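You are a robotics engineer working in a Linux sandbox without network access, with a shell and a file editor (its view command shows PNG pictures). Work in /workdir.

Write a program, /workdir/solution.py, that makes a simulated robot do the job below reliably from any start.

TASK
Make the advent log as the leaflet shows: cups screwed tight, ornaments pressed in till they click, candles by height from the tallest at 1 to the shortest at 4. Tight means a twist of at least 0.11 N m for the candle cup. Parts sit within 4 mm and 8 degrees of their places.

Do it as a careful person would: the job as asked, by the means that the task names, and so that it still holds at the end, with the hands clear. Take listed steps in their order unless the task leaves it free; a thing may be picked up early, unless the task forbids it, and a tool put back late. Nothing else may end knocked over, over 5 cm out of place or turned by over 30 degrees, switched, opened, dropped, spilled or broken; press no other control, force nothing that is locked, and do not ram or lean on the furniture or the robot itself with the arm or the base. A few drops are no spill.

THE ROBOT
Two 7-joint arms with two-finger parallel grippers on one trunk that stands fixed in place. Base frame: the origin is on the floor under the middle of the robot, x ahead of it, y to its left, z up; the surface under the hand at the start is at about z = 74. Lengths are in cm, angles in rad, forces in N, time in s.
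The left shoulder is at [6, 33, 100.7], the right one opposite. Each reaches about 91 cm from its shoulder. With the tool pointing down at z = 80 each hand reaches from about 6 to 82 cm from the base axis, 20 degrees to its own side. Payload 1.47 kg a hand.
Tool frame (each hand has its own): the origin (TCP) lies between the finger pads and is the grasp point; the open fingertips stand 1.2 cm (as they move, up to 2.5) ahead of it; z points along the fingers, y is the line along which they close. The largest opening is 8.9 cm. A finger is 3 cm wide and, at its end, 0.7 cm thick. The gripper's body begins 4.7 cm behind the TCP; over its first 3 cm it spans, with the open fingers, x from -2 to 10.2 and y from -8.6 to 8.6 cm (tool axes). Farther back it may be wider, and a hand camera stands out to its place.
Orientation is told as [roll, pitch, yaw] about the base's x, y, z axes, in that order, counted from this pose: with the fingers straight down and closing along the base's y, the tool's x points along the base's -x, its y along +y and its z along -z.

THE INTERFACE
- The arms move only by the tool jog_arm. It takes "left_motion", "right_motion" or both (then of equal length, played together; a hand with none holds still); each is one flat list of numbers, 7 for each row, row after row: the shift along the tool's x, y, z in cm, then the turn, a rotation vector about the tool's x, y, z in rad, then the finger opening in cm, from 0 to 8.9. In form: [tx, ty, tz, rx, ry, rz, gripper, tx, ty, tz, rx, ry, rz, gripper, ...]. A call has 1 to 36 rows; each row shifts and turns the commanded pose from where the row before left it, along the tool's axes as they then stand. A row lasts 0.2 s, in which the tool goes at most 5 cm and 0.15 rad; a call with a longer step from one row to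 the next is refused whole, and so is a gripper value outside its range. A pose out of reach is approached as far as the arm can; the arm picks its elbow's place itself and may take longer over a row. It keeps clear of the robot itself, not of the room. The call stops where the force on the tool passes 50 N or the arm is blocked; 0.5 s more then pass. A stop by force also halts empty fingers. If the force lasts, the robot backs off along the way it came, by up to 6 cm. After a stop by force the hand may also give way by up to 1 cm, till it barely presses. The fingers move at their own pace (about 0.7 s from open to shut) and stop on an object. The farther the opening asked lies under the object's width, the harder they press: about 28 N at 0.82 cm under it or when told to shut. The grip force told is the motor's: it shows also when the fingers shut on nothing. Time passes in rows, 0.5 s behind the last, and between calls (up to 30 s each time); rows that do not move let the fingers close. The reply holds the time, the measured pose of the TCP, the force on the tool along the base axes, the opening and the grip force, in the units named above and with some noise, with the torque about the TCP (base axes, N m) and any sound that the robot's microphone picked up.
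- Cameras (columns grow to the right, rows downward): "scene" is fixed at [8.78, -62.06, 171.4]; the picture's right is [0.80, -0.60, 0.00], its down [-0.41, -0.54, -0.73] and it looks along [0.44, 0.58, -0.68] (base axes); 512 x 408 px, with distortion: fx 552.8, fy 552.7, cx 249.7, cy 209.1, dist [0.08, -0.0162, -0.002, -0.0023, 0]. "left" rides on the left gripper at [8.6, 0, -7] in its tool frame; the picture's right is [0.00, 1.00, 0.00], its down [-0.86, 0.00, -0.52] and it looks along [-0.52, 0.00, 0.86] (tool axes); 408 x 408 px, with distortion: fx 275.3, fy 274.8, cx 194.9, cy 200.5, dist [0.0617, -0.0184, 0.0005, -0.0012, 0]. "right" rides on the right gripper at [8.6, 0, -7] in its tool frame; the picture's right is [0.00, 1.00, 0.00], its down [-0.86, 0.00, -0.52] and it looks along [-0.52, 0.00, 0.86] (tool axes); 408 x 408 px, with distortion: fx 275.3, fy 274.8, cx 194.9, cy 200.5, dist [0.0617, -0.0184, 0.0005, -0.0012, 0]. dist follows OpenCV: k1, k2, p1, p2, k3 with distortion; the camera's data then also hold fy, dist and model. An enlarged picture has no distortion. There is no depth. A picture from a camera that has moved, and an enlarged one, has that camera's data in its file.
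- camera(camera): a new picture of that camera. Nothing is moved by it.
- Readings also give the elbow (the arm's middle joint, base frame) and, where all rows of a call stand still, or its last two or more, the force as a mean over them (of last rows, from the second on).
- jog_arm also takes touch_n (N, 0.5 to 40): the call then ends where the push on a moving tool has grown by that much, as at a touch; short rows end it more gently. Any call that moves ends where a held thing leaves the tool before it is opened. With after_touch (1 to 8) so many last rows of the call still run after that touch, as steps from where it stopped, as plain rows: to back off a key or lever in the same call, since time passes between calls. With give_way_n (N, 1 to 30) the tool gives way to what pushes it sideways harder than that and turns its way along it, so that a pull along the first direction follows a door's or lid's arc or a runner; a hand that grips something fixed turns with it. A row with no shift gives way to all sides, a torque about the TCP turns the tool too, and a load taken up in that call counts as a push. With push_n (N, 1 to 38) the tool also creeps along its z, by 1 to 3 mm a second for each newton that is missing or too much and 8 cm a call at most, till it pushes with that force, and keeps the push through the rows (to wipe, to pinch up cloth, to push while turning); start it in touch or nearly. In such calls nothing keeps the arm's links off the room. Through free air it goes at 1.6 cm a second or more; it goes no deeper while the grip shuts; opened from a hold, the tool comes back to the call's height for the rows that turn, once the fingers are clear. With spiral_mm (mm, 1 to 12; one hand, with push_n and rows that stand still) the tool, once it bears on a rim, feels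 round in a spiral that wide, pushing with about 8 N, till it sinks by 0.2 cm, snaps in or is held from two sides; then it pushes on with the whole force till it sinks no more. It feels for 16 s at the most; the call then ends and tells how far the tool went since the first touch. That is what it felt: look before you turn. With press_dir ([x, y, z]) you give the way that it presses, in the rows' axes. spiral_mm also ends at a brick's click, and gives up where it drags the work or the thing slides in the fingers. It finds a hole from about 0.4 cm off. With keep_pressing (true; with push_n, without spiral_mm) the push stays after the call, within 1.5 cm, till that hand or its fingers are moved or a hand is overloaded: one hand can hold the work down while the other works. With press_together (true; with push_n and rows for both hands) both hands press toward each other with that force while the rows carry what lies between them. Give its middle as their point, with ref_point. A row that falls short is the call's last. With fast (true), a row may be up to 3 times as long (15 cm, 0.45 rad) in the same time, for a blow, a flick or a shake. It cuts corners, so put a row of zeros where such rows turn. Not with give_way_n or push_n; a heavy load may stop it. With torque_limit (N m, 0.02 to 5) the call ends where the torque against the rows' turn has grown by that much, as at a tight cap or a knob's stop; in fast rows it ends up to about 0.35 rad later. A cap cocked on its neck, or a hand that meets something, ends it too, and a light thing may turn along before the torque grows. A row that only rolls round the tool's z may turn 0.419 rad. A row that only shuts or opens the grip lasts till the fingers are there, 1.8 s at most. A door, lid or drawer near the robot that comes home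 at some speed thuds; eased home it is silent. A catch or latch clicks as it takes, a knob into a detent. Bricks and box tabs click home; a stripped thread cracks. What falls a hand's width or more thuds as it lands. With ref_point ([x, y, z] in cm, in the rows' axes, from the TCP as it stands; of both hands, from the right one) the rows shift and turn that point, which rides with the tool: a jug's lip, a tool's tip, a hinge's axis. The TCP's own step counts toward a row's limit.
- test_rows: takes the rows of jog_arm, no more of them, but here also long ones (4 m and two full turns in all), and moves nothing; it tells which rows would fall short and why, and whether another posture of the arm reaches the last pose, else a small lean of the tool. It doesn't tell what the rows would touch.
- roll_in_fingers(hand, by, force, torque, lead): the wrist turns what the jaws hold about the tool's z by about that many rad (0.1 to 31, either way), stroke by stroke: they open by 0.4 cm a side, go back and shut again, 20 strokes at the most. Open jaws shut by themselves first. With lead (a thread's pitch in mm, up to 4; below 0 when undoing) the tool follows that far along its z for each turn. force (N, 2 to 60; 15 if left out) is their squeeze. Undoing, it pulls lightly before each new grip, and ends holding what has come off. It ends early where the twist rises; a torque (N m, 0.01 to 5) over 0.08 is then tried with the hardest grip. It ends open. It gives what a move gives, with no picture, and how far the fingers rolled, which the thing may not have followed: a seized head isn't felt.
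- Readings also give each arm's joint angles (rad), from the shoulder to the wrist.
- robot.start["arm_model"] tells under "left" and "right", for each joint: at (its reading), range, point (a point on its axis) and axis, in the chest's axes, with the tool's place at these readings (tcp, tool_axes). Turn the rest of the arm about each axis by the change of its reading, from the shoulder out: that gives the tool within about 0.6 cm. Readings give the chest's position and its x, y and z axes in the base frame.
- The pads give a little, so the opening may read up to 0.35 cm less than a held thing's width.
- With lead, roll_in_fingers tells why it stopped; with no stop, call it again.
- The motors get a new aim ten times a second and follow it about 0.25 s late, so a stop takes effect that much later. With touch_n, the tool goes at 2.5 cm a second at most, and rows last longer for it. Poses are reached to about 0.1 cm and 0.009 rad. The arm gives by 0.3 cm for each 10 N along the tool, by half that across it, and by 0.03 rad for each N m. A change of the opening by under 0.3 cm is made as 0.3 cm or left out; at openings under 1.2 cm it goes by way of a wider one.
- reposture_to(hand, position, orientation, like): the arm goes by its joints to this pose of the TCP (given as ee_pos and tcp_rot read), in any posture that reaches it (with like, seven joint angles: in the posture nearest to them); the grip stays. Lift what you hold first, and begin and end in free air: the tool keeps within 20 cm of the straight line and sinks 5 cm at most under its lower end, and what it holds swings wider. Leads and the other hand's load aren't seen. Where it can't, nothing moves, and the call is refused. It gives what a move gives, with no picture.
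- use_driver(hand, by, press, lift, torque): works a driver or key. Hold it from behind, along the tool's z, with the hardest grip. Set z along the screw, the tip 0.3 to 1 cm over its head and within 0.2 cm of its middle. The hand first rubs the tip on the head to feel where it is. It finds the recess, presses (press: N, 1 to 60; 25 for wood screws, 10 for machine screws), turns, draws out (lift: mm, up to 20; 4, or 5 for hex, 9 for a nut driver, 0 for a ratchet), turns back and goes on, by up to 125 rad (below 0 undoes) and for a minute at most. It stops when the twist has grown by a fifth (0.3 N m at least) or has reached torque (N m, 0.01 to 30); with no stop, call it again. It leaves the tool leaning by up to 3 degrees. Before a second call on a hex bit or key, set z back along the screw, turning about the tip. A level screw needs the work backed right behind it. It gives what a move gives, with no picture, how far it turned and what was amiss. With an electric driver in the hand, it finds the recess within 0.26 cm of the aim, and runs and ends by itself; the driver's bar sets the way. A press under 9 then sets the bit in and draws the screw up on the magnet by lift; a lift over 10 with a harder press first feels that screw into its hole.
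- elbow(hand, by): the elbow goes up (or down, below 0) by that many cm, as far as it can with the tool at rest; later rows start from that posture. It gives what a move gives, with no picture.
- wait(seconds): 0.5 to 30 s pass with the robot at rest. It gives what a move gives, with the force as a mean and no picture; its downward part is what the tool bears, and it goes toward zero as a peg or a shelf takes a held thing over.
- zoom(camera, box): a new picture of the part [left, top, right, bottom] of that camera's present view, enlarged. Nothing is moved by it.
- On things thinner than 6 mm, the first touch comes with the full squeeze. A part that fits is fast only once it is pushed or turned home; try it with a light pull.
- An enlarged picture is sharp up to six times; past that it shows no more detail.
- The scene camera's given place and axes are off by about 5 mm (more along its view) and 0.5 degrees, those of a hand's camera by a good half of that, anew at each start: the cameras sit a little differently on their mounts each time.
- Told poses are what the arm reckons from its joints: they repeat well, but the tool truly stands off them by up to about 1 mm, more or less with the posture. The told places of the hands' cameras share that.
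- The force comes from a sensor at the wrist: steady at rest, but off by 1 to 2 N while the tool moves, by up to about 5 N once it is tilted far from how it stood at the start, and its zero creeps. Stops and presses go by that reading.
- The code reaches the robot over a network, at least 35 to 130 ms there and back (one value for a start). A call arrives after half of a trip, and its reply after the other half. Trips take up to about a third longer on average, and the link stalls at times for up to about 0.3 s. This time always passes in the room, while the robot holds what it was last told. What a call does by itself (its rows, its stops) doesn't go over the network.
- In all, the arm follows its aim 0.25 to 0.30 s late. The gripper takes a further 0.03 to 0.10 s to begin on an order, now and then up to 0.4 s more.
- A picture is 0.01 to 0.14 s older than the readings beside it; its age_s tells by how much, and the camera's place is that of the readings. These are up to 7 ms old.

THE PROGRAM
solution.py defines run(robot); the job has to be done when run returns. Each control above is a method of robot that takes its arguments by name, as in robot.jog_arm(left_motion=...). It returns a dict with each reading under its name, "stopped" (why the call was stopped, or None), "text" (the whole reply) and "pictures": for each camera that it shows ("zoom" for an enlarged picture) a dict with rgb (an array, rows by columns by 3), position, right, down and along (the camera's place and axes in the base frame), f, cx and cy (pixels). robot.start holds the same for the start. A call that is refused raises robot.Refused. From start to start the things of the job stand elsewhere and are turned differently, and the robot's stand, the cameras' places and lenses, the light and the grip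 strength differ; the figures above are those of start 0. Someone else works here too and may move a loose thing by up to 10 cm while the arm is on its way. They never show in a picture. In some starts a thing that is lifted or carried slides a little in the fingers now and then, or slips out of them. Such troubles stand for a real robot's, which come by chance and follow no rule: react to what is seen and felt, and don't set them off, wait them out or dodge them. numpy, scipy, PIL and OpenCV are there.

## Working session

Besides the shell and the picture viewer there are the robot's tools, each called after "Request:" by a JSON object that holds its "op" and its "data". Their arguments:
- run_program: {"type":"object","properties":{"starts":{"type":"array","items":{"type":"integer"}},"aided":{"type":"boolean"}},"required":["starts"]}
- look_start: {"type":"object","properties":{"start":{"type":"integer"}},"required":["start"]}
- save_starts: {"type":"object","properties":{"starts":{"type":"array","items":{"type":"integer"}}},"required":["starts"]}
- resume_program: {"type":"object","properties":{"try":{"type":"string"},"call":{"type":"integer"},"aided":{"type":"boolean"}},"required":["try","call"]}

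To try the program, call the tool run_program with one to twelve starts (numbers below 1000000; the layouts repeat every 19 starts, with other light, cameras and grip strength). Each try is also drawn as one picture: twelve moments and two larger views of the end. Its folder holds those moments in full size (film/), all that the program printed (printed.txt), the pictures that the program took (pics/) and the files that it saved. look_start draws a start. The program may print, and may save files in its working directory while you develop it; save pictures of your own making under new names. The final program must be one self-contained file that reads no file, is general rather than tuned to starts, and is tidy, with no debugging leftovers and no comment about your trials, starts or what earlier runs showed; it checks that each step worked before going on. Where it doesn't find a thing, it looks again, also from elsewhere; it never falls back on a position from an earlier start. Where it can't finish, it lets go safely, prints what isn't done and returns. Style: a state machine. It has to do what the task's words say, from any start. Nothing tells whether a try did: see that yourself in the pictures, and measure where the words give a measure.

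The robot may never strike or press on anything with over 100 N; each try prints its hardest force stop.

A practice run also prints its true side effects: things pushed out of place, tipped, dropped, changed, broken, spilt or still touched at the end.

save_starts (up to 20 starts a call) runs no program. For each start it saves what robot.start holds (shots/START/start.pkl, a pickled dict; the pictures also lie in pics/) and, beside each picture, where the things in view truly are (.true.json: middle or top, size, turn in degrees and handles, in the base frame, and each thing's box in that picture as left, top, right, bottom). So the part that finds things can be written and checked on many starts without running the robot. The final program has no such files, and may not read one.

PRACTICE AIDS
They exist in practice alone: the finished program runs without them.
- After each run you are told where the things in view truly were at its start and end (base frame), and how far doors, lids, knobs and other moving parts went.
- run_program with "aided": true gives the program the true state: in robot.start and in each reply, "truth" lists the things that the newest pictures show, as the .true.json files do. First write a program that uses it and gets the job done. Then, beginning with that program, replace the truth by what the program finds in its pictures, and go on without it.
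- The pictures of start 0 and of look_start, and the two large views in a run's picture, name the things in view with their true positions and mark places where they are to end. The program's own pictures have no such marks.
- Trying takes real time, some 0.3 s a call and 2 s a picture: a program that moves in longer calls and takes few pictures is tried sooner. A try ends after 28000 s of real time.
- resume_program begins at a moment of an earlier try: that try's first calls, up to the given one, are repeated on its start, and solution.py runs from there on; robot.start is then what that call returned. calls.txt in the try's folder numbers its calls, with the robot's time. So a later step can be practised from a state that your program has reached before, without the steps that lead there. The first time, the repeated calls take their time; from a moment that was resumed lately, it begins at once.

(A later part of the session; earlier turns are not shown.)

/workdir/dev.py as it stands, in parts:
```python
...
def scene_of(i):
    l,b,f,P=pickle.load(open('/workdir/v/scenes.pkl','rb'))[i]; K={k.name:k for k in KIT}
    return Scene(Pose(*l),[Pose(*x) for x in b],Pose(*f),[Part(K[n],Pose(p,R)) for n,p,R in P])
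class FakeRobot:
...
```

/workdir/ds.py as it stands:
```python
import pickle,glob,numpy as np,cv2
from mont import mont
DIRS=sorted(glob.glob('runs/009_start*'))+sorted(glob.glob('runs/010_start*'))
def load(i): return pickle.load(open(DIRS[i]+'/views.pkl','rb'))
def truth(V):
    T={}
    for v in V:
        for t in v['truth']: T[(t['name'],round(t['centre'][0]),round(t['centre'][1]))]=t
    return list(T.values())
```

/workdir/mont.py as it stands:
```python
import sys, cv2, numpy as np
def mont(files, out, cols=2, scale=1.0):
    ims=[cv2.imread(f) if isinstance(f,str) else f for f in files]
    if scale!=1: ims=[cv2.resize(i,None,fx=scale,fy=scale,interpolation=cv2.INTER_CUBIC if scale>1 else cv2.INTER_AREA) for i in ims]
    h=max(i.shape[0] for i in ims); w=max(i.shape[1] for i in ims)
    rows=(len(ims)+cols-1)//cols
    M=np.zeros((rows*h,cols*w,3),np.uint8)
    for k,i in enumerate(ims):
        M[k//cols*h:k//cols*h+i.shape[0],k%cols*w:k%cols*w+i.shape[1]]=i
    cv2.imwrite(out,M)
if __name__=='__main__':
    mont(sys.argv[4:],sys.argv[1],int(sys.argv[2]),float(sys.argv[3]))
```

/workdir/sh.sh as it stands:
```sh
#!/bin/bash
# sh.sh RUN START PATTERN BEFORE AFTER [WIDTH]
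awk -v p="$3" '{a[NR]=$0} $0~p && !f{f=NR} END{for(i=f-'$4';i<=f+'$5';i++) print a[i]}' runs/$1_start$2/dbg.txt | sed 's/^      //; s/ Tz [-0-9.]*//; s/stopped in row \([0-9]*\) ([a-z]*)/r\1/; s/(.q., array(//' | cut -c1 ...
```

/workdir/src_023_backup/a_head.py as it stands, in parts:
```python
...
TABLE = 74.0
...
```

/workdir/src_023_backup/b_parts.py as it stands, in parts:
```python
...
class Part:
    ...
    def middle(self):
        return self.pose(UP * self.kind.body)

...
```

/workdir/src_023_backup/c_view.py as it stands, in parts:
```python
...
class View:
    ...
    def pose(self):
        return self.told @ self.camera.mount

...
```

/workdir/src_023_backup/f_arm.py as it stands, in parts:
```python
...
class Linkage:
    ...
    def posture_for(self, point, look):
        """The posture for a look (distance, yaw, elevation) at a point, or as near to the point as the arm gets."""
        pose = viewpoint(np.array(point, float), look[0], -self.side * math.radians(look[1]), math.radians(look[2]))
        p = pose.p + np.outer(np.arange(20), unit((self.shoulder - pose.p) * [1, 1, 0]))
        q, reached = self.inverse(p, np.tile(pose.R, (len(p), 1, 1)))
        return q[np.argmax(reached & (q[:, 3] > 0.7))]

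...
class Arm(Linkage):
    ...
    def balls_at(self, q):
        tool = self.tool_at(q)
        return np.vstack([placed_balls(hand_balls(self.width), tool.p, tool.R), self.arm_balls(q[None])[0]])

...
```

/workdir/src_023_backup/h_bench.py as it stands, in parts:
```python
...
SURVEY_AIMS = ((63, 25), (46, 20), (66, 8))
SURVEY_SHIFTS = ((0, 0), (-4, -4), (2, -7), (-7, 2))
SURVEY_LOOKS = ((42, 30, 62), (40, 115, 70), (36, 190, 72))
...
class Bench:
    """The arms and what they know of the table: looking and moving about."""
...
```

View /tmp/m.png

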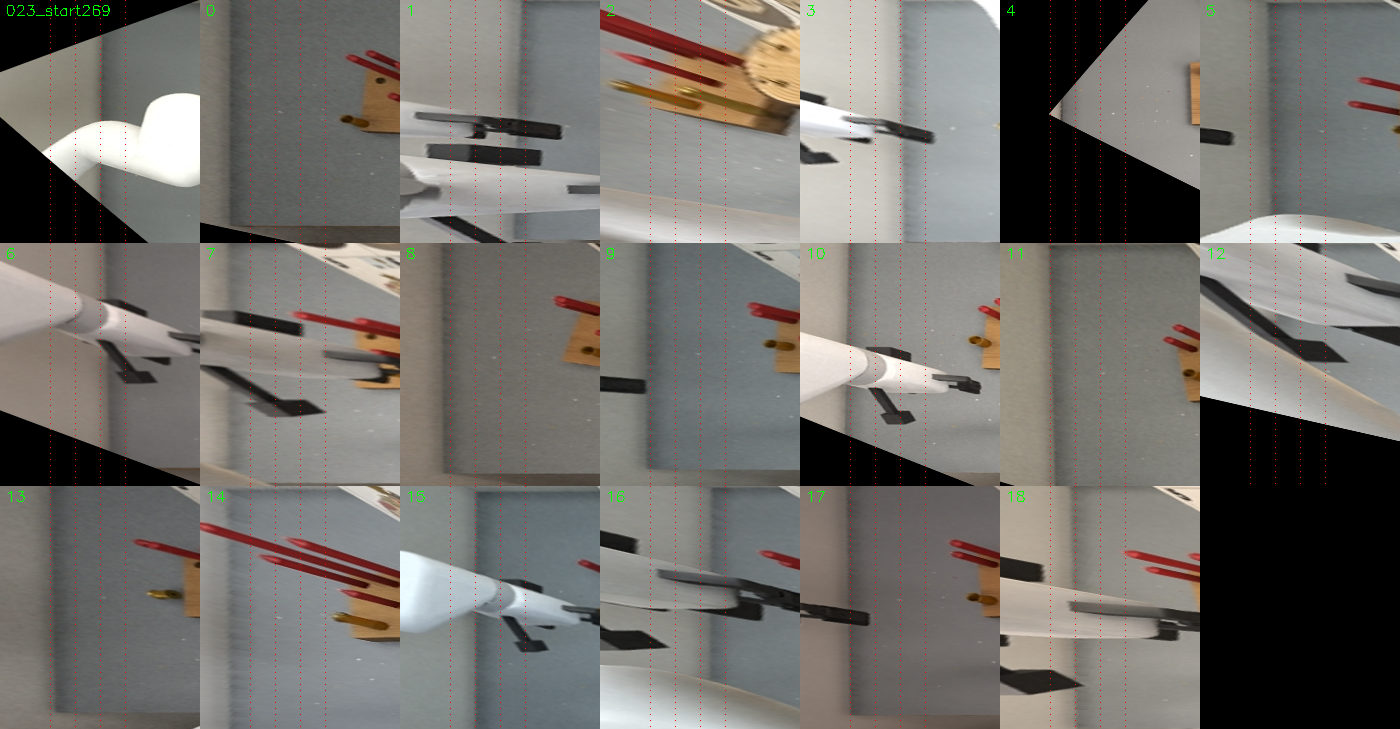

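```bash
cd /workdir && cat > t54.py <<'E'
from dev import *
import json
for i in range(19):
    d='shots/%d/pics'%i; res=[]
    T=[]
    for f in glob.glob(d+'/*.true.json'):
        j=json.load(open(f)); T+= j if isinstance(j,list) else j.get('things',[])
    sc=scene_of(i)
    f=[x for x in glob.glob(d+'/*scene*.png') if 'true' not in x][0]
    c=json.load(open(f[:-4]+'.json')); im=cv2.imread(f)
    R=np.array([c['right'],c['down'],c['along']]); p=np.array(c['position'])
    Y=np.arange(75,45,-0.2)
    xs,ys=np.meshgrid(np.arange(95,25,-1.),Y,indexing='ij')
    P=np.stack([xs,ys,74+0*xs],-1).reshape(-1,3); L=(P-p)@R.T
    K=np.array([[c['f'],0,c['cx']],[0,c.get('fy',c['f']),c['cy']],[0,0,1]])
    u=cv2.projectPoints(L,np.zeros(3),np.zeros(3),K,np.array(c['dist']))[0].reshape(*xs.shape,2).astype(np.float32)
    w=cv2.remap(im,u[...,0],u[...,1],cv2.INTER_LINEAR).astype(float)
    g=np.median(np.abs(w[:,3:]-w[:,:-3]).sum(2),0); e=Y[g.argmax()]-0.3
    b=Bench(FakeRobot(i)); a=b.arms[0]
    my=lambda q:(a.balls_at(q)[:,1]+a.balls_at(q)[:,3]).max()
    print(i,'cam',p.round(),'edge %.1f (%.0f) log %s off %.1f leaflet %s off %.1f'%(e,g.max(),sc.log.p[:2].round(1),e-sc.log.p[1],sc.leaflet.p[:2].round(1),e-sc.leaflet.p[1]),'start %.1f'%my(a.q),a.pose.p.round(),'home %.1f'%my(a.home),'parts %.0f'%max(p.middle[1] for p in sc.parts),
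      'survey %.1f'%max(my(a.posture_for((x+dx,y+dy,TABLE),l)) for x,y in SURVEY_AIMS for dx,dy in SURVEY_SHIFTS for l in SURVEY_LOOKS))
E
python3 t54.py
```

```text
0 cam [  9. -62. 171.] edge 69.1 (52) log [66.1  6.5] off 62.6 leaflet [83.9  2.5] off 66.6 start 63.8 [ 26.  55. 103.] home 42.2 parts 41 survey 48.9
1 cam [ 35. -69. 150.] edge 51.5 (30) log [59.8 -7. ] off 58.5 leaflet [78.7 -8.8] off 60.2 start 40.9 [ 48.  10. 102.] home 42.2 parts 24 survey 48.9
2 cam [  -5. -100.  111.] edge 49.9 (7) log [62.4  8.9] off 41.0 leaflet [78.8  6.7] off 43.2 start 49.7 [ 40.  22. 107.] home 42.2 parts 39 survey 48.9
3 cam [ -21. -154.  231.] edge 54.7 (61) log [59.  -5.8] off 60.5 leaflet [79.  -1.6] off 56.2 start 46.8 [ 38.   9. 109.] home 42.2 parts 30 survey 48.9
4 cam [ 25.  35. 186.] edge 50.5 (2) log [62.3  3.1] off 47.4 leaflet [83.4  4.1] off 46.3 start 63.0 [ 26.  54. 110.] home 42.2 parts 36 survey 48.9
5 cam [  18. -111.  175.] edge 61.1 (37) log [60.1 -0.7] off 61.8 leaflet [79.2 -7.6] off 68.6 start 46.0 [ 43.  16. 107.] home 42.2 parts 32 survey 48.9
6 cam [ -3. -69. 187.] edge 53.7 (37) log [64.  -7.1] off 60.8 leaflet [83.6 -6.6] off 60.3 start 41.9 [ 45.  10. 103.] home 42.2 parts 26 survey 48.9
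7 cam [ 24. -96. 155.] edge 69.5 (28) log [52.8  8.2] off 61.3 leaflet [77.5  7.8] off 61.7 start 49.4 [ 41.  22. 104.] home 42.2 parts 45 survey 48.9
8 cam [ 27. -79. 175.] edge 66.7 (41) log [59.5  2.6] off 64.1 leaflet [83.8  0.7] off 66.0 start 63.1 [ 26.  54. 110.] home 42.2 parts 32 survey 48.9
9 cam [ 35. -75. 167.] edge 65.9 (37) log [65.3  5. ] off 60.9 leaflet [82.3  7.1] off 58.7 start 52.3 [ 46.  23. 106.] home 42.2 parts 34 survey 48.9
10 cam [ 23. -32. 185.] edge 65.9 (48) log [63.5  4.7] off 61.2 leaflet [82.3  3.5] off 62.3 start 60.3 [ 46.  27. 100.] home 42.2 parts 36 survey 48.9
11 cam [  1. -58. 193.] edge 64.9 (42) log [59.4  5.1] off 59.8 leaflet [78.4  4. ] off 60.9 start 63.4 [ 26.  55. 110.] home 42.2 parts 35 survey 48.9
12 cam [ 12. -68. 139.] edge 58.7 (5) log [63.  -1.6] off 60.3 leaflet [78.2 -0.1] off 58.7 start 45.2 [ 44.  15. 102.] home 42.2 parts 31 survey 48.9
13 cam [ 27. -79. 162.] edge 64.7 (29) log [64.8  3.8] off 60.9 leaflet [83.5  4.4] off 60.2 start 49.6 [ 40.  23. 110.] home 42.2 parts 40 survey 48.9
14 cam [ 15. -70. 116.] edge 69.5 (29) log [61.5  8.5] off 61.0 leaflet [78.1  2.8] off 66.7 start 61.0 [ 38.  27. 107.] home 42.2 parts 38 survey 48.9
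15 cam [ -4. -83. 223.] edge 60.1 (56) log [61.3 -1.3] off 61.4 leaflet [77.4 -1.4] off 61.5 start 45.0 [ 44.  14. 104.] home 42.2 parts 32 survey 48.9
16 cam [  15. -102.  153.] edge 53.1 (31) log [59.9 -7. ] off 60.1 leaflet [77.5 -7.2] off 60.3 start 44.1 [ 45.  12. 102.] home 42.2 parts 26 survey 48.9
17 cam [ 24. -72. 166.] edge 65.5 (40) log [68.7  3.3] off 62.2 leaflet [83.5  0.7] off 64.8 start 59.0 [ 47.  26. 103.] home 42.2 parts 34 survey 48.9
18 cam [ 31. -76. 139.] edge 60.5 (30) log [57.1  0.3] off 60.2 leaflet [78.8 -0.8] off 61.3 start 47.6 [ 42.  19. 101.] home 42.2 parts 30 survey 48.9
```

```bash
cd /workdir && ./sh.sh 023 269 'sits too badly' 22 8 230; echo ------; ./sh.sh 023 278 'sits too badly' 22 8 230
```

```text
#505 780 rep l  [36.02, 32.94, 105.41] [ -0. -24. -20.] F [-0.9, 0.6, -0.4] w 8.88 [-0.16, -0.96,  0.02,  2.65,  0.24,  1.1 ,  2.57]))  
#506 781 jog r  [59.36, -41.28, 82.48] [   0.  -36. -165.] F [0.5, 0.6, 0.7] w 4.4   
#507 785 rep r  [35.99, -32.88, 105.31] [ -0. -24.  20.] F [0.8, 0.4, 0.5] w 4.4 [-0.17, -0.97,  0.03,  2.66,  0.24,  1.09,  2.58]))  
#508 792 rep r  [49.86, -50.04, 80.05] [  -0.   61. -110.] F [0.6, 0.2, 0.5] w 4.4 [-0.79,  0.62,  0.02,  1.91,  0.94,  1.37, -2.58]))  
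  confirm d30 cone moved [-0.03  0.01 -0.  ] c [ 52.43 -43.06  75.43] err [-0.07 -0.06  0.03] tilt 106.2 true 105 [6.43 7.57]
GRASP t=792 cpu=81
#510 795 jog r {'touch_n': 6} [52.0, -44.27, 76.69] [  -0.   61. -110.] F [0.8, 0.1, 0.6] w 4.4   
#511 796 jog r  [52.01, -44.26, 76.68] [  -0.   61. -110.] F [0.8, 0.1, 0.6] w 2.76   
#512 798 jog r {'touch_n': 12} [51.94, -44.32, 79.06] [  -0.   61. -110.] F [0.8, 0.1, 0.3] w 2.76   
CARRY t=798 cpu=81
#513 801 rep r  [42.89, -44.29, 94.09] [  -0.   61. -110.] F [0.8, 0.1, 0.4] w 2.76 [-0.81,  0.08,  0.  ,  2.26,  0.9 ,  1.51, -2.44]))  
#514 805 rep r  [66.06, -4.7, 88.96] [  0. -45. -62.] F [0.8, 0.3, 0.6] w 2.76 [ 0.71,  0.89, -0.04,  1.1 , -0.75,  1.41, -1.15]))  
#515 806 rep r  [66.05, -4.71, 84.08] [  0. -45. -62.] F [0.7, 0.5, 0.5] w 2.76 [ 0.7 ,  0.95, -0.04,  1.12, -0.76,  1.34, -1.1 ]))  
ALIGN t=806 cpu=83
#518 809 rep l  [66.77, 17.79, 95.83] [ -0. -36. -90.] F [-0.1, -2.2, -1.3] w 8.88 [0.04, 0.52, 0.  , 1.47, 0.67, 1.22, 1.35]))  
  log n 9 moved [ 0.01 -0.02  0.  ] 0.08
  inhand d31 cone foot moved [0.05 0.02 0.37] axis [ 0.93 -5.78] yaw -14.2 c [66.84 -6.36 83.56] err [ 0.04 -0.36  0.06] tilt 5.9 true 1 [ 9.63 11.84]
  log n 13 moved [ 0.   -0.01  0.  ] 0.08
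  inhand d32 cone foot moved [ 0.06 -0.03  0.34] axis [ 0.51 -2.47] yaw -17.0 c [66.83 -6.24 83.54] err [ 0.03 -0.24  0.04] tilt 2.5 true 1 [ 9.72 12.9 ]
  log n 17 moved [ 0.   -0.01  0.  ] 0.08
  inhand d33 cone foot moved [ 0.05 -0.02  0.33] axis [ 0.92 -3.05] yaw -6.9 c [66.84 -6.27 83.53] err [ 0.04 -0.27  0.03] tilt 3.2 true 1 [ 9.84 13.79]
#527 814 rep l  [36.06, 32.92, 105.4] [  0. -24. -20.] F [-0.8, 0.1, -0.4] w 8.88 [-0.16, -0.96,  0.02,  2.65,  0.24,  1.09,  2.58]))  
  !! align Trouble('the cone sits too badly in the fingers')
RECOVER t=814 cpu=85
#528 816 jog r {'touch_n': 12} [66.08, -4.72, 86.39] [  0. -45. -62.] F [0.6, 0.4, 0.5] w 2.76   
#529 819 rep r  [66.12, -4.72, 89.48] [  0. -45. -62.] F [0.7, 0.5, 0.7] w 2.76 [ 0.71,  0.88, -0.04,  1.09, -0.75,  1.41, -1.16]))  
#530 822 rep r  [42.96, -44.36, 94.14] [   0.   61. -110.] F [0.7, 0.1, 0.4] w 2.76 [-0.73,  0.08, -0.08,  2.26,  0.91,  1.52, -2.44]))  
#531 825 rep r  [51.96, -44.33, 79.1] [   0.   61. -110.] F [0.8, -0.1, 0.6] w 2.76 [-0.65,  0.6 ,  0.  ,  2.  ,  1.06,  1.29, -2.6 ]))  
#532 826 jog r {'touch_n': 4} [51.94, -44.31, 78.54] [   0.   61. -110.] F [0.7, 0.0, 0.4] w 2.76   
#533 828 jog r  [52.03, -44.26, 78.53] [   0.   61. -110.] F [0.8, 0.1, 0.4] w 2.76   
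#534 831 jog r {'touch_n': 2.5} [52.0, -44.26, 76.78] [   0.   61. -110.] F [1.1, 0.0, 0.9] w 2.76  r12: TOUCH 
------
#405 642 rep r  [65.95, -44.32, 83.61] [ -0. -27. 105.] F [-0.2, 0.3, 0.3] w 8.87 [-0.32,  0.84, -0.02,  1.2 ,  0.41,  1.4 ,  0.84]))  
  examine d17 cone c [ 64.71 -38.37  75.45] err [0.01 0.03 0.05] tilt 105.1 true 105 [14.05 15.84]
  PLAN cone [ 64. -38.  75.] 105 right -> SLOT [55.2 -1.8 77.9] lean 55 w 2.88 hold [1.78 0.   3.38] cost 10.6 = 3.3 4.3 2.8
APPROACH t=642 cpu=44
#407 644 rep l  [36.07, 32.88, 105.4] [ -0. -24. -20.] F [0.5, 0.0, 0.0] w 8.87 [-0.16, -0.96,  0.03,  2.65,  0.24,  1.09,  2.58]))  
#408 646 jog r  [65.94, -44.33, 83.61] [  0. -27. 105.] F [-0.1, 0.2, 0.2] w 4.41   
#409 651 rep r  [58.39, -39.74, 81.54] [   0.   50. -168.] F [-0.2, -0.1, 0.2] w 4.41 [-0.13,  0.28, -0.03,  2.31,  2.35,  0.4 , -2.62]))  
  confirm d18 cone moved [-0.05 -0.    0.02] c [ 64.67 -38.39  75.43] err [-0.03  0.01  0.03] tilt 105.9 true 105 [7.98 9.41]
GRASP t=651 cpu=44
#411 654 jog r {'touch_n': 6} [63.64, -38.54, 77.02] [   0.   50. -168.] F [-0.3, -0.1, 0.1] w 4.41   
#412 656 jog r  [63.61, -38.59, 77.01] [   0.   50. -168.] F [-0.4, 0.0, 0.2] w 2.79   
#413 657 jog r {'touch_n': 12} [63.65, -38.55, 79.47] [   0.   50. -168.] F [-0.2, -0.1, 0.1] w 2.79   
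CARRY t=657 cpu=44
#414 660 rep r  [63.71, -38.5, 101.61] [   0.   50. -167.] F [0.3, -0.4, 0.4] w 2.79 [-0.08, -0.03,  0.01,  2.23,  1.2 ,  0.23, -1.38]))  
#415 664 rep r  [53.93, -0.56, 86.74] [  0. -55. -43.] F [-0.3, -0.3, 0.1] w 2.79 [ 0.91,  0.57,  0.  ,  1.75, -1.05,  1.23, -0.89]))  
#416 664 rep r  [53.87, -0.54, 83.7] [  0. -55. -43.] F [-0.1, -0.1, 0.1] w 2.79 [ 0.91,  0.63,  0.  ,  1.74, -1.07,  1.2 , -0.84]))  
ALIGN t=664 cpu=44
#419 668 rep l  [63.47, 12.56, 92.55] [   0.  -36. -120.] F [0.1, 0.8, -0.4] w 8.87 [0.12, 0.71, 0.01, 1.22, 0.56, 1.5 , 1.05]))  
#422 671 rep l  [57.1, -5.11, 101.03] [ -0.   9. 120.] F [0.3, 0.2, -0.1] w 8.87 [ 0.6 ,  0.45,  0.03,  1.36,  0.06,  1.18, -0.44]))  
  log n 13 moved [-0.01  0.02  0.  ] -0.13
  inhand d19 cone foot moved [-0.04 -0.01  0.05] axis [ 1.07 -0.69] yaw -0.0 c [55.18 -1.77 83.12] err [-0.02  0.13 -0.08] tilt 1.3 true 0 [16.31 17.74]
#425 676 rep l  [36.02, 32.91, 105.39] [  0. -24. -20.] F [0.2, 0.1, -0.2] w 8.87 [-0.16, -0.96,  0.03,  2.65,  0.24,  1.09,  2.58]))  
  !! align Trouble('the cone sits too badly in the fingers')
RECOVER t=676 cpu=45
#426 678 jog r {'touch_n': 12} [53.84, -0.61, 86.11] [  0. -55. -43.] F [0.0, -0.1, -0.3] w 2.79   
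#427 680 rep r  [53.83, -0.72, 96.0] [  0. -55. -43.] F [-0.3, 0.0, 0.0] w 2.79 [ 0.9 ,  0.43,  0.02,  1.71, -1.  ,  1.33, -1.04]))  
#428 685 rep r  [63.58, -38.62, 85.34] [   0.   50. -168.] F [-0.5, 0.0, -0.1] w 2.79 [-0.07,  0.31, -0.03,  2.15,  2.17,  0.28, -2.39]))  
#429 687 rep r  [63.67, -38.65, 79.36] [   0.   50. -168.] F [-0.2, -0.3, 0.1] w 2.79 [-0.12,  0.46,  0.01,  2.11,  2.38,  0.36, -2.63]))  
#430 688 jog r {'touch_n': 4} [63.57, -38.58, 78.81] [   0.   50. -168.] F [0.0, 0.1, -0.1] w 2.79   
#431 689 jog r  [63.58, -38.59, 78.85] [   0.   50. -168.] F [-0.1, 0.1, 0.0] w 2.79   
#432 692 jog r {'touch_n': 2.5} [63.67, -38.58, 77.05] [   0.   50. -168.] F [-0.3, 0.0, -0.1] w 2.79   
```

```bash
cd /workdir && cat src/d_scene.py | head -150; grep -n "Room(" src/*.py
```

```text
# ---------------------------------------------------------------- finding the log, the boards and the leaflet

MARK_STEP = 0.05
LOG_MARKS = [np.array([hole]) for holes in HOLES.values() for hole in holes] + [np.array(d) for d in DIGITS]


def draw_marks(marks, middle, half, step, yaw=0.0):
    """A picture of holes and digits as they lie on the log, round that middle."""
    n = round(half / step)
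    image = np.zeros((2 * n + 1, 2 * n + 1), np.uint8)
    for mark in marks:
        points = np.round((((mark - middle) @ turn(UP * yaw)[:2, :2].T) / step + n) * 16).astype(np.int32)
        if len(mark) == 1:
            cv2.circle(image, points[0].tolist(), round(0.3 / step * 16), 255, -1, cv2.LINE_AA, 4)
        else:
            cv2.polylines(image, [points], False, 255, max(1, round(0.2 / step)), cv2.LINE_AA, 4)
    return cv2.GaussianBlur(image.astype(np.float32) / 255, (0, 0), 1.2)


def dark_marks(view, plane, half, step):
    """Small dark things on a bright ground, as they lie in that plane."""
    image = view.on_plane(view.rgb[..., 0].astype(np.float32), plane, half, step)
    n = round(0.5 / step) * 2 + 1
    ground = cv2.morphologyEx(image, cv2.MORPH_CLOSE, np.ones((n, n), np.uint8))
    return ramp(1 - image / (ground + 1), 0.2, 0.7) * ramp(ground, 70, 110)


def area_plane(z):
    return flat(*WORK_AREA.mean(0), z), np.ptp(WORK_AREA, axis=0) / 2


def area_point(index, step):
    """x and y of a (row, column) in a picture of the work area."""
    return WORK_AREA[0] + np.array(index)[::-1] * step


def gather(views, images, z, step):
    """The mean of what the views show over the work area at height z."""
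    plane, half = area_plane(z)
    total = sum(view.on_plane(image, plane, half, step) for view, image in zip(views, images))
    return total[..., :-1] / (total[..., -1:] + 0.5)


def peak(image):
    return np.unravel_index(np.argmax(image), image.shape)


def wood_and_bark(view):
    maps, seen = view.colours(), 1 - view.robot_mask().astype(np.float32)
    return np.dstack([maps['wood'], np.maximum(maps['brown'], maps['black']), np.ones_like(seen)]) * seen[..., None]


def find_log(views):
    """Rough poses that the log may have: a wooden disc in a ring of bark, turned as its holes and digits tell."""
    step = 0.5
    seen = gather(views, map(wood_and_bark, views), LOG_TOP, step)
    r = np.hypot(*np.meshgrid(span(12, step), span(12, step)))
    disc, ring = (r < LOG_RADIUS - 1).astype(np.float32), (abs(r - LOG_RADIUS + 0.2) < 0.4).astype(np.float32)
    score = (cv2.filter2D(seen[..., 0], -1, disc / disc.sum(), borderType=cv2.BORDER_CONSTANT)
             + cv2.filter2D(seen[..., 1] - seen[..., 0], -1, ring / ring.sum(), borderType=cv2.BORDER_CONSTANT))
    plane, step, turns = flat(*area_point(peak(score), step), LOG_TOP), 0.1, np.radians(np.arange(0, 360, 3))
    inside = np.hypot(*np.meshgrid(span(11.8, step), span(11.8, step))) < LOG_RADIUS - 0.8
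    marks = sorted((dark_marks(view, plane, 11.8, step) * inside for view in views if view.shows(plane.p, 5)),
                   key=np.sum)[-6:]
    if score.max() < 0.4 or not marks:
        return []
    seen = cv2.GaussianBlur(np.mean(marks, 0), (0, 0), 1.5)
    fits = np.array([cv2.matchTemplate(seen, draw_marks(LOG_MARKS, 0, 9.8, step, yaw), cv2.TM_CCOEFF_NORMED)
                     for yaw in turns])
    guesses = []
    for _ in range(6):
        k, row, column = peak(fits)
        guesses.append(flat(*(plane.p[:2] + np.array([column, row]) * step - 2.0), LOG_TOP, turns[k]))
        fits[np.cos(turns - turns[k]) > 0.95] = -1
    return guesses


def sight_marks(view, log, reach):
    """(place on the log, pixel) of each hole and digit seen within reach of where it should be."""
    found = []
    for mark in LOG_MARKS:
        middle = (mark.min(0) + mark.max(0)) / 2
        plane, half = log @ flat(*middle, 0), 0.6 if len(mark) == 1 else 1.25
        if not view.shows(plane.p, -half):
            continue
        fit = cv2.matchTemplate(dark_marks(view, plane, half + reach, MARK_STEP),
                                draw_marks([mark], middle, half, MARK_STEP), cv2.TM_CCOEFF_NORMED)
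        row, column = peak(fit)
        if fit[row, column] < 0.8 or not (0 < row < len(fit) - 1 and 0 < column < len(fit) - 1):
            continue
        shift = [k + (c - a) / (2 * (2 * b - a - c) + 1e-9) for k, (a, b, c) in
                 ((column, fit[row, column - 1:column + 2]), (row, fit[row - 1:row + 2, column]))]
        found.append((np.append(middle, 0), view.project(plane([*(np.array(shift) * MARK_STEP - reach), 0]))))
    return found


def fit_log(views, log, off=1.2, play=0.0):
    """The log's exact pose, off the given one by that much at most, and how many sightings agree.

    With play, the cameras' mounts are fitted too, as ones that may be off by that much."""
    def unpack(x):
        for camera, mount, change in zip(cameras, mounts, x[3:].reshape(-1, 6)):
            camera.mount = mount @ Pose(change[:3], turn(change[3:]))
        return flat(x[0], x[1], LOG_TOP, x[2])

    def misses(x):
        pose = unpack(x)
        return np.vstack([(view.project(pose(places)) - pixels) / (view.scale(log.p) * 0.03 + 0.2)
                          for view, places, pixels in sightings])

    cameras = list(dict.fromkeys(view.camera for view in views if play))
    mounts = [camera.mount for camera in cameras]
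    x = np.r_[log.p[:2], yaw_of(log), np.zeros(6 * len(cameras))]
    start, doubt = x.copy(), np.r_[off / 3, off / 3, off / 30, np.tile([play] * 3 + [play / 60] * 3, len(cameras))]
    for reach in (off, 0.4):
        sightings = [(view, *map(np.array, zip(*found))) for view in views if (found := sight_marks(view, log, reach))]
        if not sightings:
            return log, 0
        x = least_squares(lambda x: np.r_[misses(x).ravel(), (x - start) / doubt], x, x_scale=doubt, loss='soft_l1').x
        log = unpack(x)
    return log, int(np.sum(np.linalg.norm(misses(x), axis=1) < 4))


def find_shape(seen, step, weight, half, yaws):
    """Where a flat shape fits best in a picture of the work area: (score, x, y, yaw).

    weight(x, y) is positive where the shape should show and negative where it should not."""
    def kernel(yaw, x, y):
        c, s = math.cos(yaw), math.sin(yaw)
        k = weight(c * x + s * y, c * y - s * x)
        return (k / np.abs(k).sum()).astype(np.float32)

    coarse, (x, y) = cv2.blur(seen, (3, 3))[::3, ::3].copy(), np.meshgrid(*[span(half, 3 * step)] * 2)
    fits = np.array([cv2.filter2D(coarse, -1, kernel(yaw, x, y), borderType=cv2.BORDER_CONSTANT) for yaw in yaws])
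    k, *index = peak(fits)
    x, y = np.meshgrid(*[span(half, step)] * 2)
    patch = cv2.getRectSubPix(cv2.copyMakeBorder(seen, *[len(x)] * 4, cv2.BORDER_CONSTANT), (len(x) + 8,) * 2,
                              (3 * int(index[1]) + len(x), 3 * int(index[0]) + len(x)))
    yaws = yaws[k] + np.radians(span(3, 0.5))
    fits = np.array([cv2.matchTemplate(patch, kernel(yaw, x, y), cv2.TM_CCORR) for yaw in yaws])
    k, *shift = peak(fits)
    return fits.max(), *area_point(3 * np.array(index) + shift - 4, step), yaws[k]


def log_corners(log):
    return log(lathe((-LOG_HEIGHT, LOG_RADIUS + 0.2), (0, LOG_RADIUS + 0.2)))


src/g_plan.py:252:            rows[rows] = Room([]).gap(placed_balls(padded_hand(width), p[rows], R[rows])) > 0
src/g_plan.py:317:        with_part = Room(room.solids + self.part.solids, room.balls)
src/g_plan.py:442:    stroke, with_part = shift + 0.5 * way, Room(room.solids + part.solids, room.balls)
src/h_bench.py:34:        return Room(self.scene.solids(without) + unseen, self.other(arm).balls)
src/h_bench.py:38:        return {arm: Room(self.scene.solids(without), self.other(arm).balls_at(self.other(arm).home), self.shunned)
```

```bash
cd /workdir && sed -n 150,287p src/d_scene.py; grep -n "solids(" src/*.py; cat src/a_head.py | sed -n 1,143p
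```

```text
def surface_evidence(view, log):
    """For board and for paper: +1 where it shows, -1 where the ground shows, 0 where something hides it."""
    maps, hidden = view.colours(), view.robot_mask()
    view.paint(hidden, log_corners(log))
    seen = (1 - hidden) * np.clip(1 - maps['brass'] - maps['red'] - maps['black'], 0, 1)
    bright = ramp(view.rgb[..., 0] / np.float32(np.median(view.rgb[::4, ::4, 0]) + 1), 0.65, 0.85)
    return np.dstack([2 * maps['wood'] * bright - 1, 2 * maps['pale'] - 1, np.ones_like(seen)]) * seen[..., None]


def find_furniture(views, log):
    """The boards and the leaflet's stand, each as a pose on the table."""
    def board_weight(x, y):
        out = np.maximum(abs(x) - BOARD_SIZE[0] / 2, abs(y) - BOARD_SIZE[1] / 2)
        return np.clip(-out / 0.2, -1, 1) * ramp(abs(out), 2.0, 1.0)

    def sheet_weight(x, y):
        out = np.maximum(-x, abs(y) - SHEET_WIDTH / 2)
        return np.clip(-out / 0.2, -1, 1) * ramp(out, 3.0, 2.0) * (abs(x) < 1.3)

    step, boards = 0.15, []
    evidence = [surface_evidence(view, log) for view in views]
    wood = gather(views, evidence, TABLE + BOARD_SIZE[2], step)[..., 0].copy()
    for _ in range(2):
        score, x, y, yaw = find_shape(wood, step, board_weight, 16, np.radians(np.arange(0, 180, 4)))
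        if score > 0.25:
            boards.append(flat(x, y, TABLE, yaw))
            corners = boards[-1](np.array([[-1, -1, 0], [1, -1, 0], [1, 1, 0], [-1, 1, 0]]) * BOARD_SIZE / 2)
            cv2.fillConvexPoly(wood, np.round((corners[:, :2] - WORK_AREA[0]) / step).astype(np.int32), -1)
    paper = gather(views, evidence, TABLE, step)[..., 1].copy()
    score, x, y, yaw = find_shape(paper, step, sheet_weight, 25, np.radians(span(12, 2)))
    return boards, flat(x, y, TABLE, yaw) if score > 0.15 else None


def stand_solids(leaflet, half_width):
    sheet = leaflet @ Pose(np.zeros(3), turn([0, SHEET_LEAN, 0])) @ flat(1.5, 0, SHEET_LENGTH / 2)
    return [Solid(sheet, (1.9, half_width, SHEET_LENGTH / 2)),
            Solid(leaflet @ flat(STAND_DEPTH / 2, 0, 0), (STAND_DEPTH / 2, half_width, 0.3))]


NEXT_WORKPLACE = Solid(flat(75, -81, TABLE), (22, 20, 23))


@dataclass(eq=False)
class Slot:
    """A place on the log and the state of the work there."""
    name: str
    kind: Kind
    seat: Pose
    part: Part = None
    fast: bool = False
    full_pushes: int = 0

    @property
    def done(self):
        return self.part and (self.fast or self.kind in CANDLES)


def leaflet_slots():
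    """All slots, in the order of the leaflet's steps."""
    slots = [Slot(f'cup {k + 1}', CUP, flat(*stud, 0)) for k, stud in enumerate(STUDS)]
    slots += [Slot(kind.name, kind, flat(*hole, -PEG_LENGTH, np.pi / 2))
              for kind in (CONE, TOADSTOOL, STAR) for hole in HOLES[kind.name]]
    return slots + [Slot(kind.name, kind, flat(*stud, CUP_FLOOR)) for kind, stud in zip(CANDLES, STUDS)]


@dataclass
class Scene:
    """Where everything was last seen."""
    log: Pose = None
    boards: list = field(default_factory=list)
    leaflet: Pose = None
    parts: list = field(default_factory=list)
    slots: list = field(default_factory=leaflet_slots)

    @property
    def board_solids(self):
        return [Solid(board.shifted(UP * BOARD_SIZE[2] / 2), BOARD_SIZE / 2) for board in self.boards]

    @property
    def leaflet_solids(self):
        return stand_solids(self.leaflet, SHEET_WIDTH / 2 + 0.5) if self.leaflet else []

    @property
    def platforms(self):
        return [rod(-LOG_HEIGHT, 0, LOG_RADIUS).moved(self.log), *self.board_solids] if self.log else []

    def solids(self, without=None):
        parts = [solid for part in self.parts if part is not without for solid in part.solids]
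        return self.platforms + self.leaflet_solids + parts + [NEXT_WORKPLACE]

    def seat(self, slot):
        return self.log @ slot.seat

    @property
    def loose_parts(self):
        return [part for part in self.parts if all(slot.part is not part for slot in self.slots)]

    @property
    def missing(self):
        kinds = list(KIT)
        for part in self.parts:
            kinds.remove(part.kind)
        return kinds

    def fits(self, slot, pose, leeway=1.0):
        """Whether a part in that pose sits in the slot."""
        seat = self.seat(slot)
        askew = slot.kind is STAR and abs(askew_by(pose, seat)) > math.radians(4.5) * leeway
        near = np.linalg.norm((pose.p - seat.p)[:2]) < 0.7 * leeway and abs(pose.p[2] - seat.p[2]) < 0.8
        return near and angle_between(pose.axis, UP) < 0.12 and not askew

    def take_in(self, part):
        """Notes a part that sits in its slot."""
        for slot in self.slots:
            if slot.kind is part.kind and not slot.part and self.fits(slot, part.pose):
                slot.part = part

    def resting(self, kind, pose, depth):
        """Where a part comes to rest that is let go in that pose, sunk in by that depth."""
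        if pose.axis[2] < 0.97:
            return pose
        rise = {'cup': THREAD_LENGTH, 'candle': CUP_FLOOR}.get(kind.family, -kind.loose) if depth else 0.0
        return flat(*pose.p[:2], self.floor_under(pose.p) + rise, yaw_of(pose))

    def move_log(self, log):
        """What stands on the log goes with it."""
        for part in self.parts:
            if self.floor_under(part.pose.p, -1.0) == LOG_TOP:
                part.pose = log @ self.log.inverse() @ part.pose
        self.log = log

    def floor_under(self, point, margin=0.0):
        """The height of the table, a board or the log at that place, or within the margin of it."""
        x, y = point[:2]
        tops = [solid.pose.p[2] + solid.half[-1] for solid in self.platforms
                if solid.distance(np.array([x, y, solid.pose.p[2]])) < margin]
        return max(tops, default=TABLE)
src/b_parts.py:79:    def solids(self):
src/d_scene.py:184:def stand_solids(leaflet, half_width):
src/d_scene.py:226:    def board_solids(self):
src/d_scene.py:230:    def leaflet_solids(self):
src/d_scene.py:231:        return stand_solids(self.leaflet, SHEET_WIDTH / 2 + 0.5) if self.leaflet else []
src/d_scene.py:237:    def solids(self, without=None):
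src/h_bench.py:15:UNSEEN = [Solid(flat(70, 0, TABLE), (26, 56, 13.5)), *stand_solids(flat(74, 0, TABLE), 45)]
src/h_bench.py:34:        return Room(self.scene.solids(without) + unseen, self.other(arm).balls)
src/h_bench.py:38:        return {arm: Room(self.scene.solids(without), self.other(arm).balls_at(self.other(arm).home), self.shunned)
"""Builds the advent log that the leaflet shows, with two arms and their hand cameras.

The job is a state machine (class Job, at the end). Lengths are in cm, angles in rad, forces in N.
"""
import functools
import itertools
import math
from dataclasses import dataclass, field, replace

import cv2
import numpy as np
from scipy.ndimage import uniform_filter
from scipy.optimize import least_squares
from scipy.sparse.csgraph import dijkstra
from scipy.spatial.distance import cdist
from scipy.spatial.transform import Rotation

cv2.setNumThreads(1)

HANDS = ('left', 'right')
SIDE = {'left': 1, 'right': -1}
UP = np.array([0.0, 0.0, 1.0])

TABLE = 74.0
WORK_AREA = np.array([[28.0, -56.0], [90.0, 56.0]])
BOARD_SIZE = np.array([18.0, 20.0, 1.6])
SHEET_WIDTH, SHEET_LENGTH, SHEET_LEAN, STAND_DEPTH = 42.0, 29.7, math.radians(27), 19.3

# The log's own frame lies in its top face; x points to the hole between the numbers 1 and 2.
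LOG_RADIUS, LOG_HEIGHT, STUD_HEIGHT, PEG_LENGTH = 10.8, 4.5, 0.8, 1.1
LOG_TOP = TABLE + LOG_HEIGHT
CUP_FLOOR, CUP_RIM, THREAD_LENGTH, THREAD_LEAD = 1.2, 2.8, 0.3, 0.1
STUDS = [(4.7, 4.7), (4.7, -4.7), (-4.7, -4.7), (-4.7, 4.7)]
HOLES = {'cone': [(7.78, 0.0), (-7.78, 0.0)], 'toadstool': [(0.0, 7.78), (0.0, -7.78)], 'star': [(0.0, 0.0)]}
DIGITS = [
    [(3.16, 7.49), (5.05, 7.49), (4.59, 7.93)],
    [(4.59, -7.02), (4.97, -7.2), (5.08, -7.59), (4.95, -7.95), (4.53, -8.06), (4.17, -7.88), (3.16, -7.02),
     (3.16, -8.16)],
    [(-4.77, -7.02), (-5.03, -7.38), (-5.03, -7.8), (-4.74, -8.11), (-4.35, -8.11), (-4.09, -7.9), (-4.02, -7.54),
     (-3.91, -7.9), (-3.6, -8.06), (-3.29, -7.88), (-3.16, -7.46), (-3.34, -7.1)],
    [(-5.05, 7.25), (-3.19, 7.25), (-4.51, 8.19), (-4.51, 6.87)],
]


# ---------------------------------------------------------------- geometry

def unit(v):
    return v / np.maximum(np.linalg.norm(v, axis=-1, keepdims=True), 1e-9)


def turn(rotvec):
    return Rotation.from_rotvec(rotvec).as_matrix()


def rotvec_of(matrix):
    return Rotation.from_matrix(matrix).as_rotvec()


def angle_between(a, b):
    return np.arccos(np.clip(np.sum(a * b, axis=-1), -1, 1))


def leaning(tilt, heading, spin=0.0):
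    """Axes whose z leans by tilt from the vertical toward heading."""
    return Rotation.from_euler('ZYZ', [heading, tilt, spin]).as_matrix()


def grid(*axes):
    return np.stack(np.meshgrid(*axes, indexing='ij'), -1).reshape(-1, len(axes))


def span(half, step):
    return np.arange(-round(half / step), round(half / step) + 1) * step


def ramp(x, zero, one):
    return np.clip((x - zero) / (one - zero), 0, 1)


@dataclass
class Pose:
    p: np.ndarray
    R: np.ndarray

    def __matmul__(self, other):
        return Pose(self.p + self.R @ other.p, self.R @ other.R)

    def __call__(self, points):
        return np.asarray(points, float) @ self.R.T + self.p

    @property
    def axis(self):
        return self.R[:, 2]

    def inverse(self):
        return Pose(-self.R.T @ self.p, self.R.T)

    def shifted(self, by):
        return Pose(self.p + by, self.R)

    def turned(self, rotvec, about):
        R = turn(rotvec)
        return Pose(about + R @ (self.p - about), R @ self.R)


def flat(x, y, z, yaw=0.0):
    return Pose(np.array([x, y, z], float), turn(UP * yaw))


def yaw_of(pose):
    return math.atan2(pose.R[1, 0], pose.R[0, 0])


def askew_by(pose, goal):
    """How far a thing that looks the same from behind has to turn about the vertical to stand as its goal does."""
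    return (yaw_of(goal) - yaw_of(pose) + np.pi / 2) % np.pi - np.pi / 2


@dataclass
class Solid:
    """A box (three half sizes) or a cylinder along z (radius, half length)."""
    pose: Pose
    half: tuple

    def distance(self, points):
        local = (points - self.pose.p) @ self.pose.R
        if len(self.half) == 2:
            local = np.stack([np.hypot(local[..., 0], local[..., 1]), local[..., 2]], -1)
        out = np.abs(local) - self.half
        return np.linalg.norm(np.maximum(out, 0), axis=-1) + np.minimum(out.max(-1), 0)

    def moved(self, pose):
        return Solid(pose @ self.pose, self.half)


def rod(z0, z1, radius):
    return Solid(flat(0, 0, (z0 + z1) / 2), (radius, (z1 - z0) / 2))


def lathe(*profile):
    """Corners of a round body from (height, radius) pairs."""
    a = np.linspace(0, 2 * np.pi, 24, endpoint=False)
    return np.vstack([np.c_[r * np.cos(a), r * np.sin(a), np.full(24, z)] for z, r in profile])
```

```bash
cd /workdir; python3 mont.py /tmp/m.png 3 0.9 shots/2/pics/*scene.png shots/7/pics/*scene.png shots/3/pics/*scene.png shots/4/pics/*scene.png shots/15/pics/*scene.png shots/14/pics/*scene.png
```

```text
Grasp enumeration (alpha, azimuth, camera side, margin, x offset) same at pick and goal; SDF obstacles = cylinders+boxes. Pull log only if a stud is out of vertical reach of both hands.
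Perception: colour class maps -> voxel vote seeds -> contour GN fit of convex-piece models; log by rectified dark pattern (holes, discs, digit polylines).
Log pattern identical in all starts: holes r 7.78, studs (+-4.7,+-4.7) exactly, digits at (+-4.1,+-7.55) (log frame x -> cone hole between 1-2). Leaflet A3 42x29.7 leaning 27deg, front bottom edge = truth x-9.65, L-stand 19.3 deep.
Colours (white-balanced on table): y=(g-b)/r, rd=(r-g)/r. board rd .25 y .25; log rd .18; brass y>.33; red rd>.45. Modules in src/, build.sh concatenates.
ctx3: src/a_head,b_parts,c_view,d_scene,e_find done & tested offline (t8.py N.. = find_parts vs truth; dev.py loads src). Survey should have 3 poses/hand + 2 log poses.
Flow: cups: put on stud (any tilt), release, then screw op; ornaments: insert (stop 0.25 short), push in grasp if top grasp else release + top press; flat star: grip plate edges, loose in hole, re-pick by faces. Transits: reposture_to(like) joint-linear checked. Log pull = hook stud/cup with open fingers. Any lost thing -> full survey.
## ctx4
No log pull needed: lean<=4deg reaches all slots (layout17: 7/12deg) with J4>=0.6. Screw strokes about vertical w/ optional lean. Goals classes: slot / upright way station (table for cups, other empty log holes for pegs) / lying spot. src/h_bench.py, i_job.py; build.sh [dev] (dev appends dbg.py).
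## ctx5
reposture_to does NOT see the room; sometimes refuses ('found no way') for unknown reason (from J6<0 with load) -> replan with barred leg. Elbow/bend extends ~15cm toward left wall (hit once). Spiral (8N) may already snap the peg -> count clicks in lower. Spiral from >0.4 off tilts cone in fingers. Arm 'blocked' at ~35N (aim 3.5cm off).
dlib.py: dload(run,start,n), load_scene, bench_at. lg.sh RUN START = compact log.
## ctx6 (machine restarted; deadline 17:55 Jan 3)
TODO list of ctx5 written. sv.py runs/016_start* = real-survey dataset test (all OK). Run 017 (aided 0,4,10,11,6,18): start 0 completed. lg.sh output is LONG - always grep/head.
```

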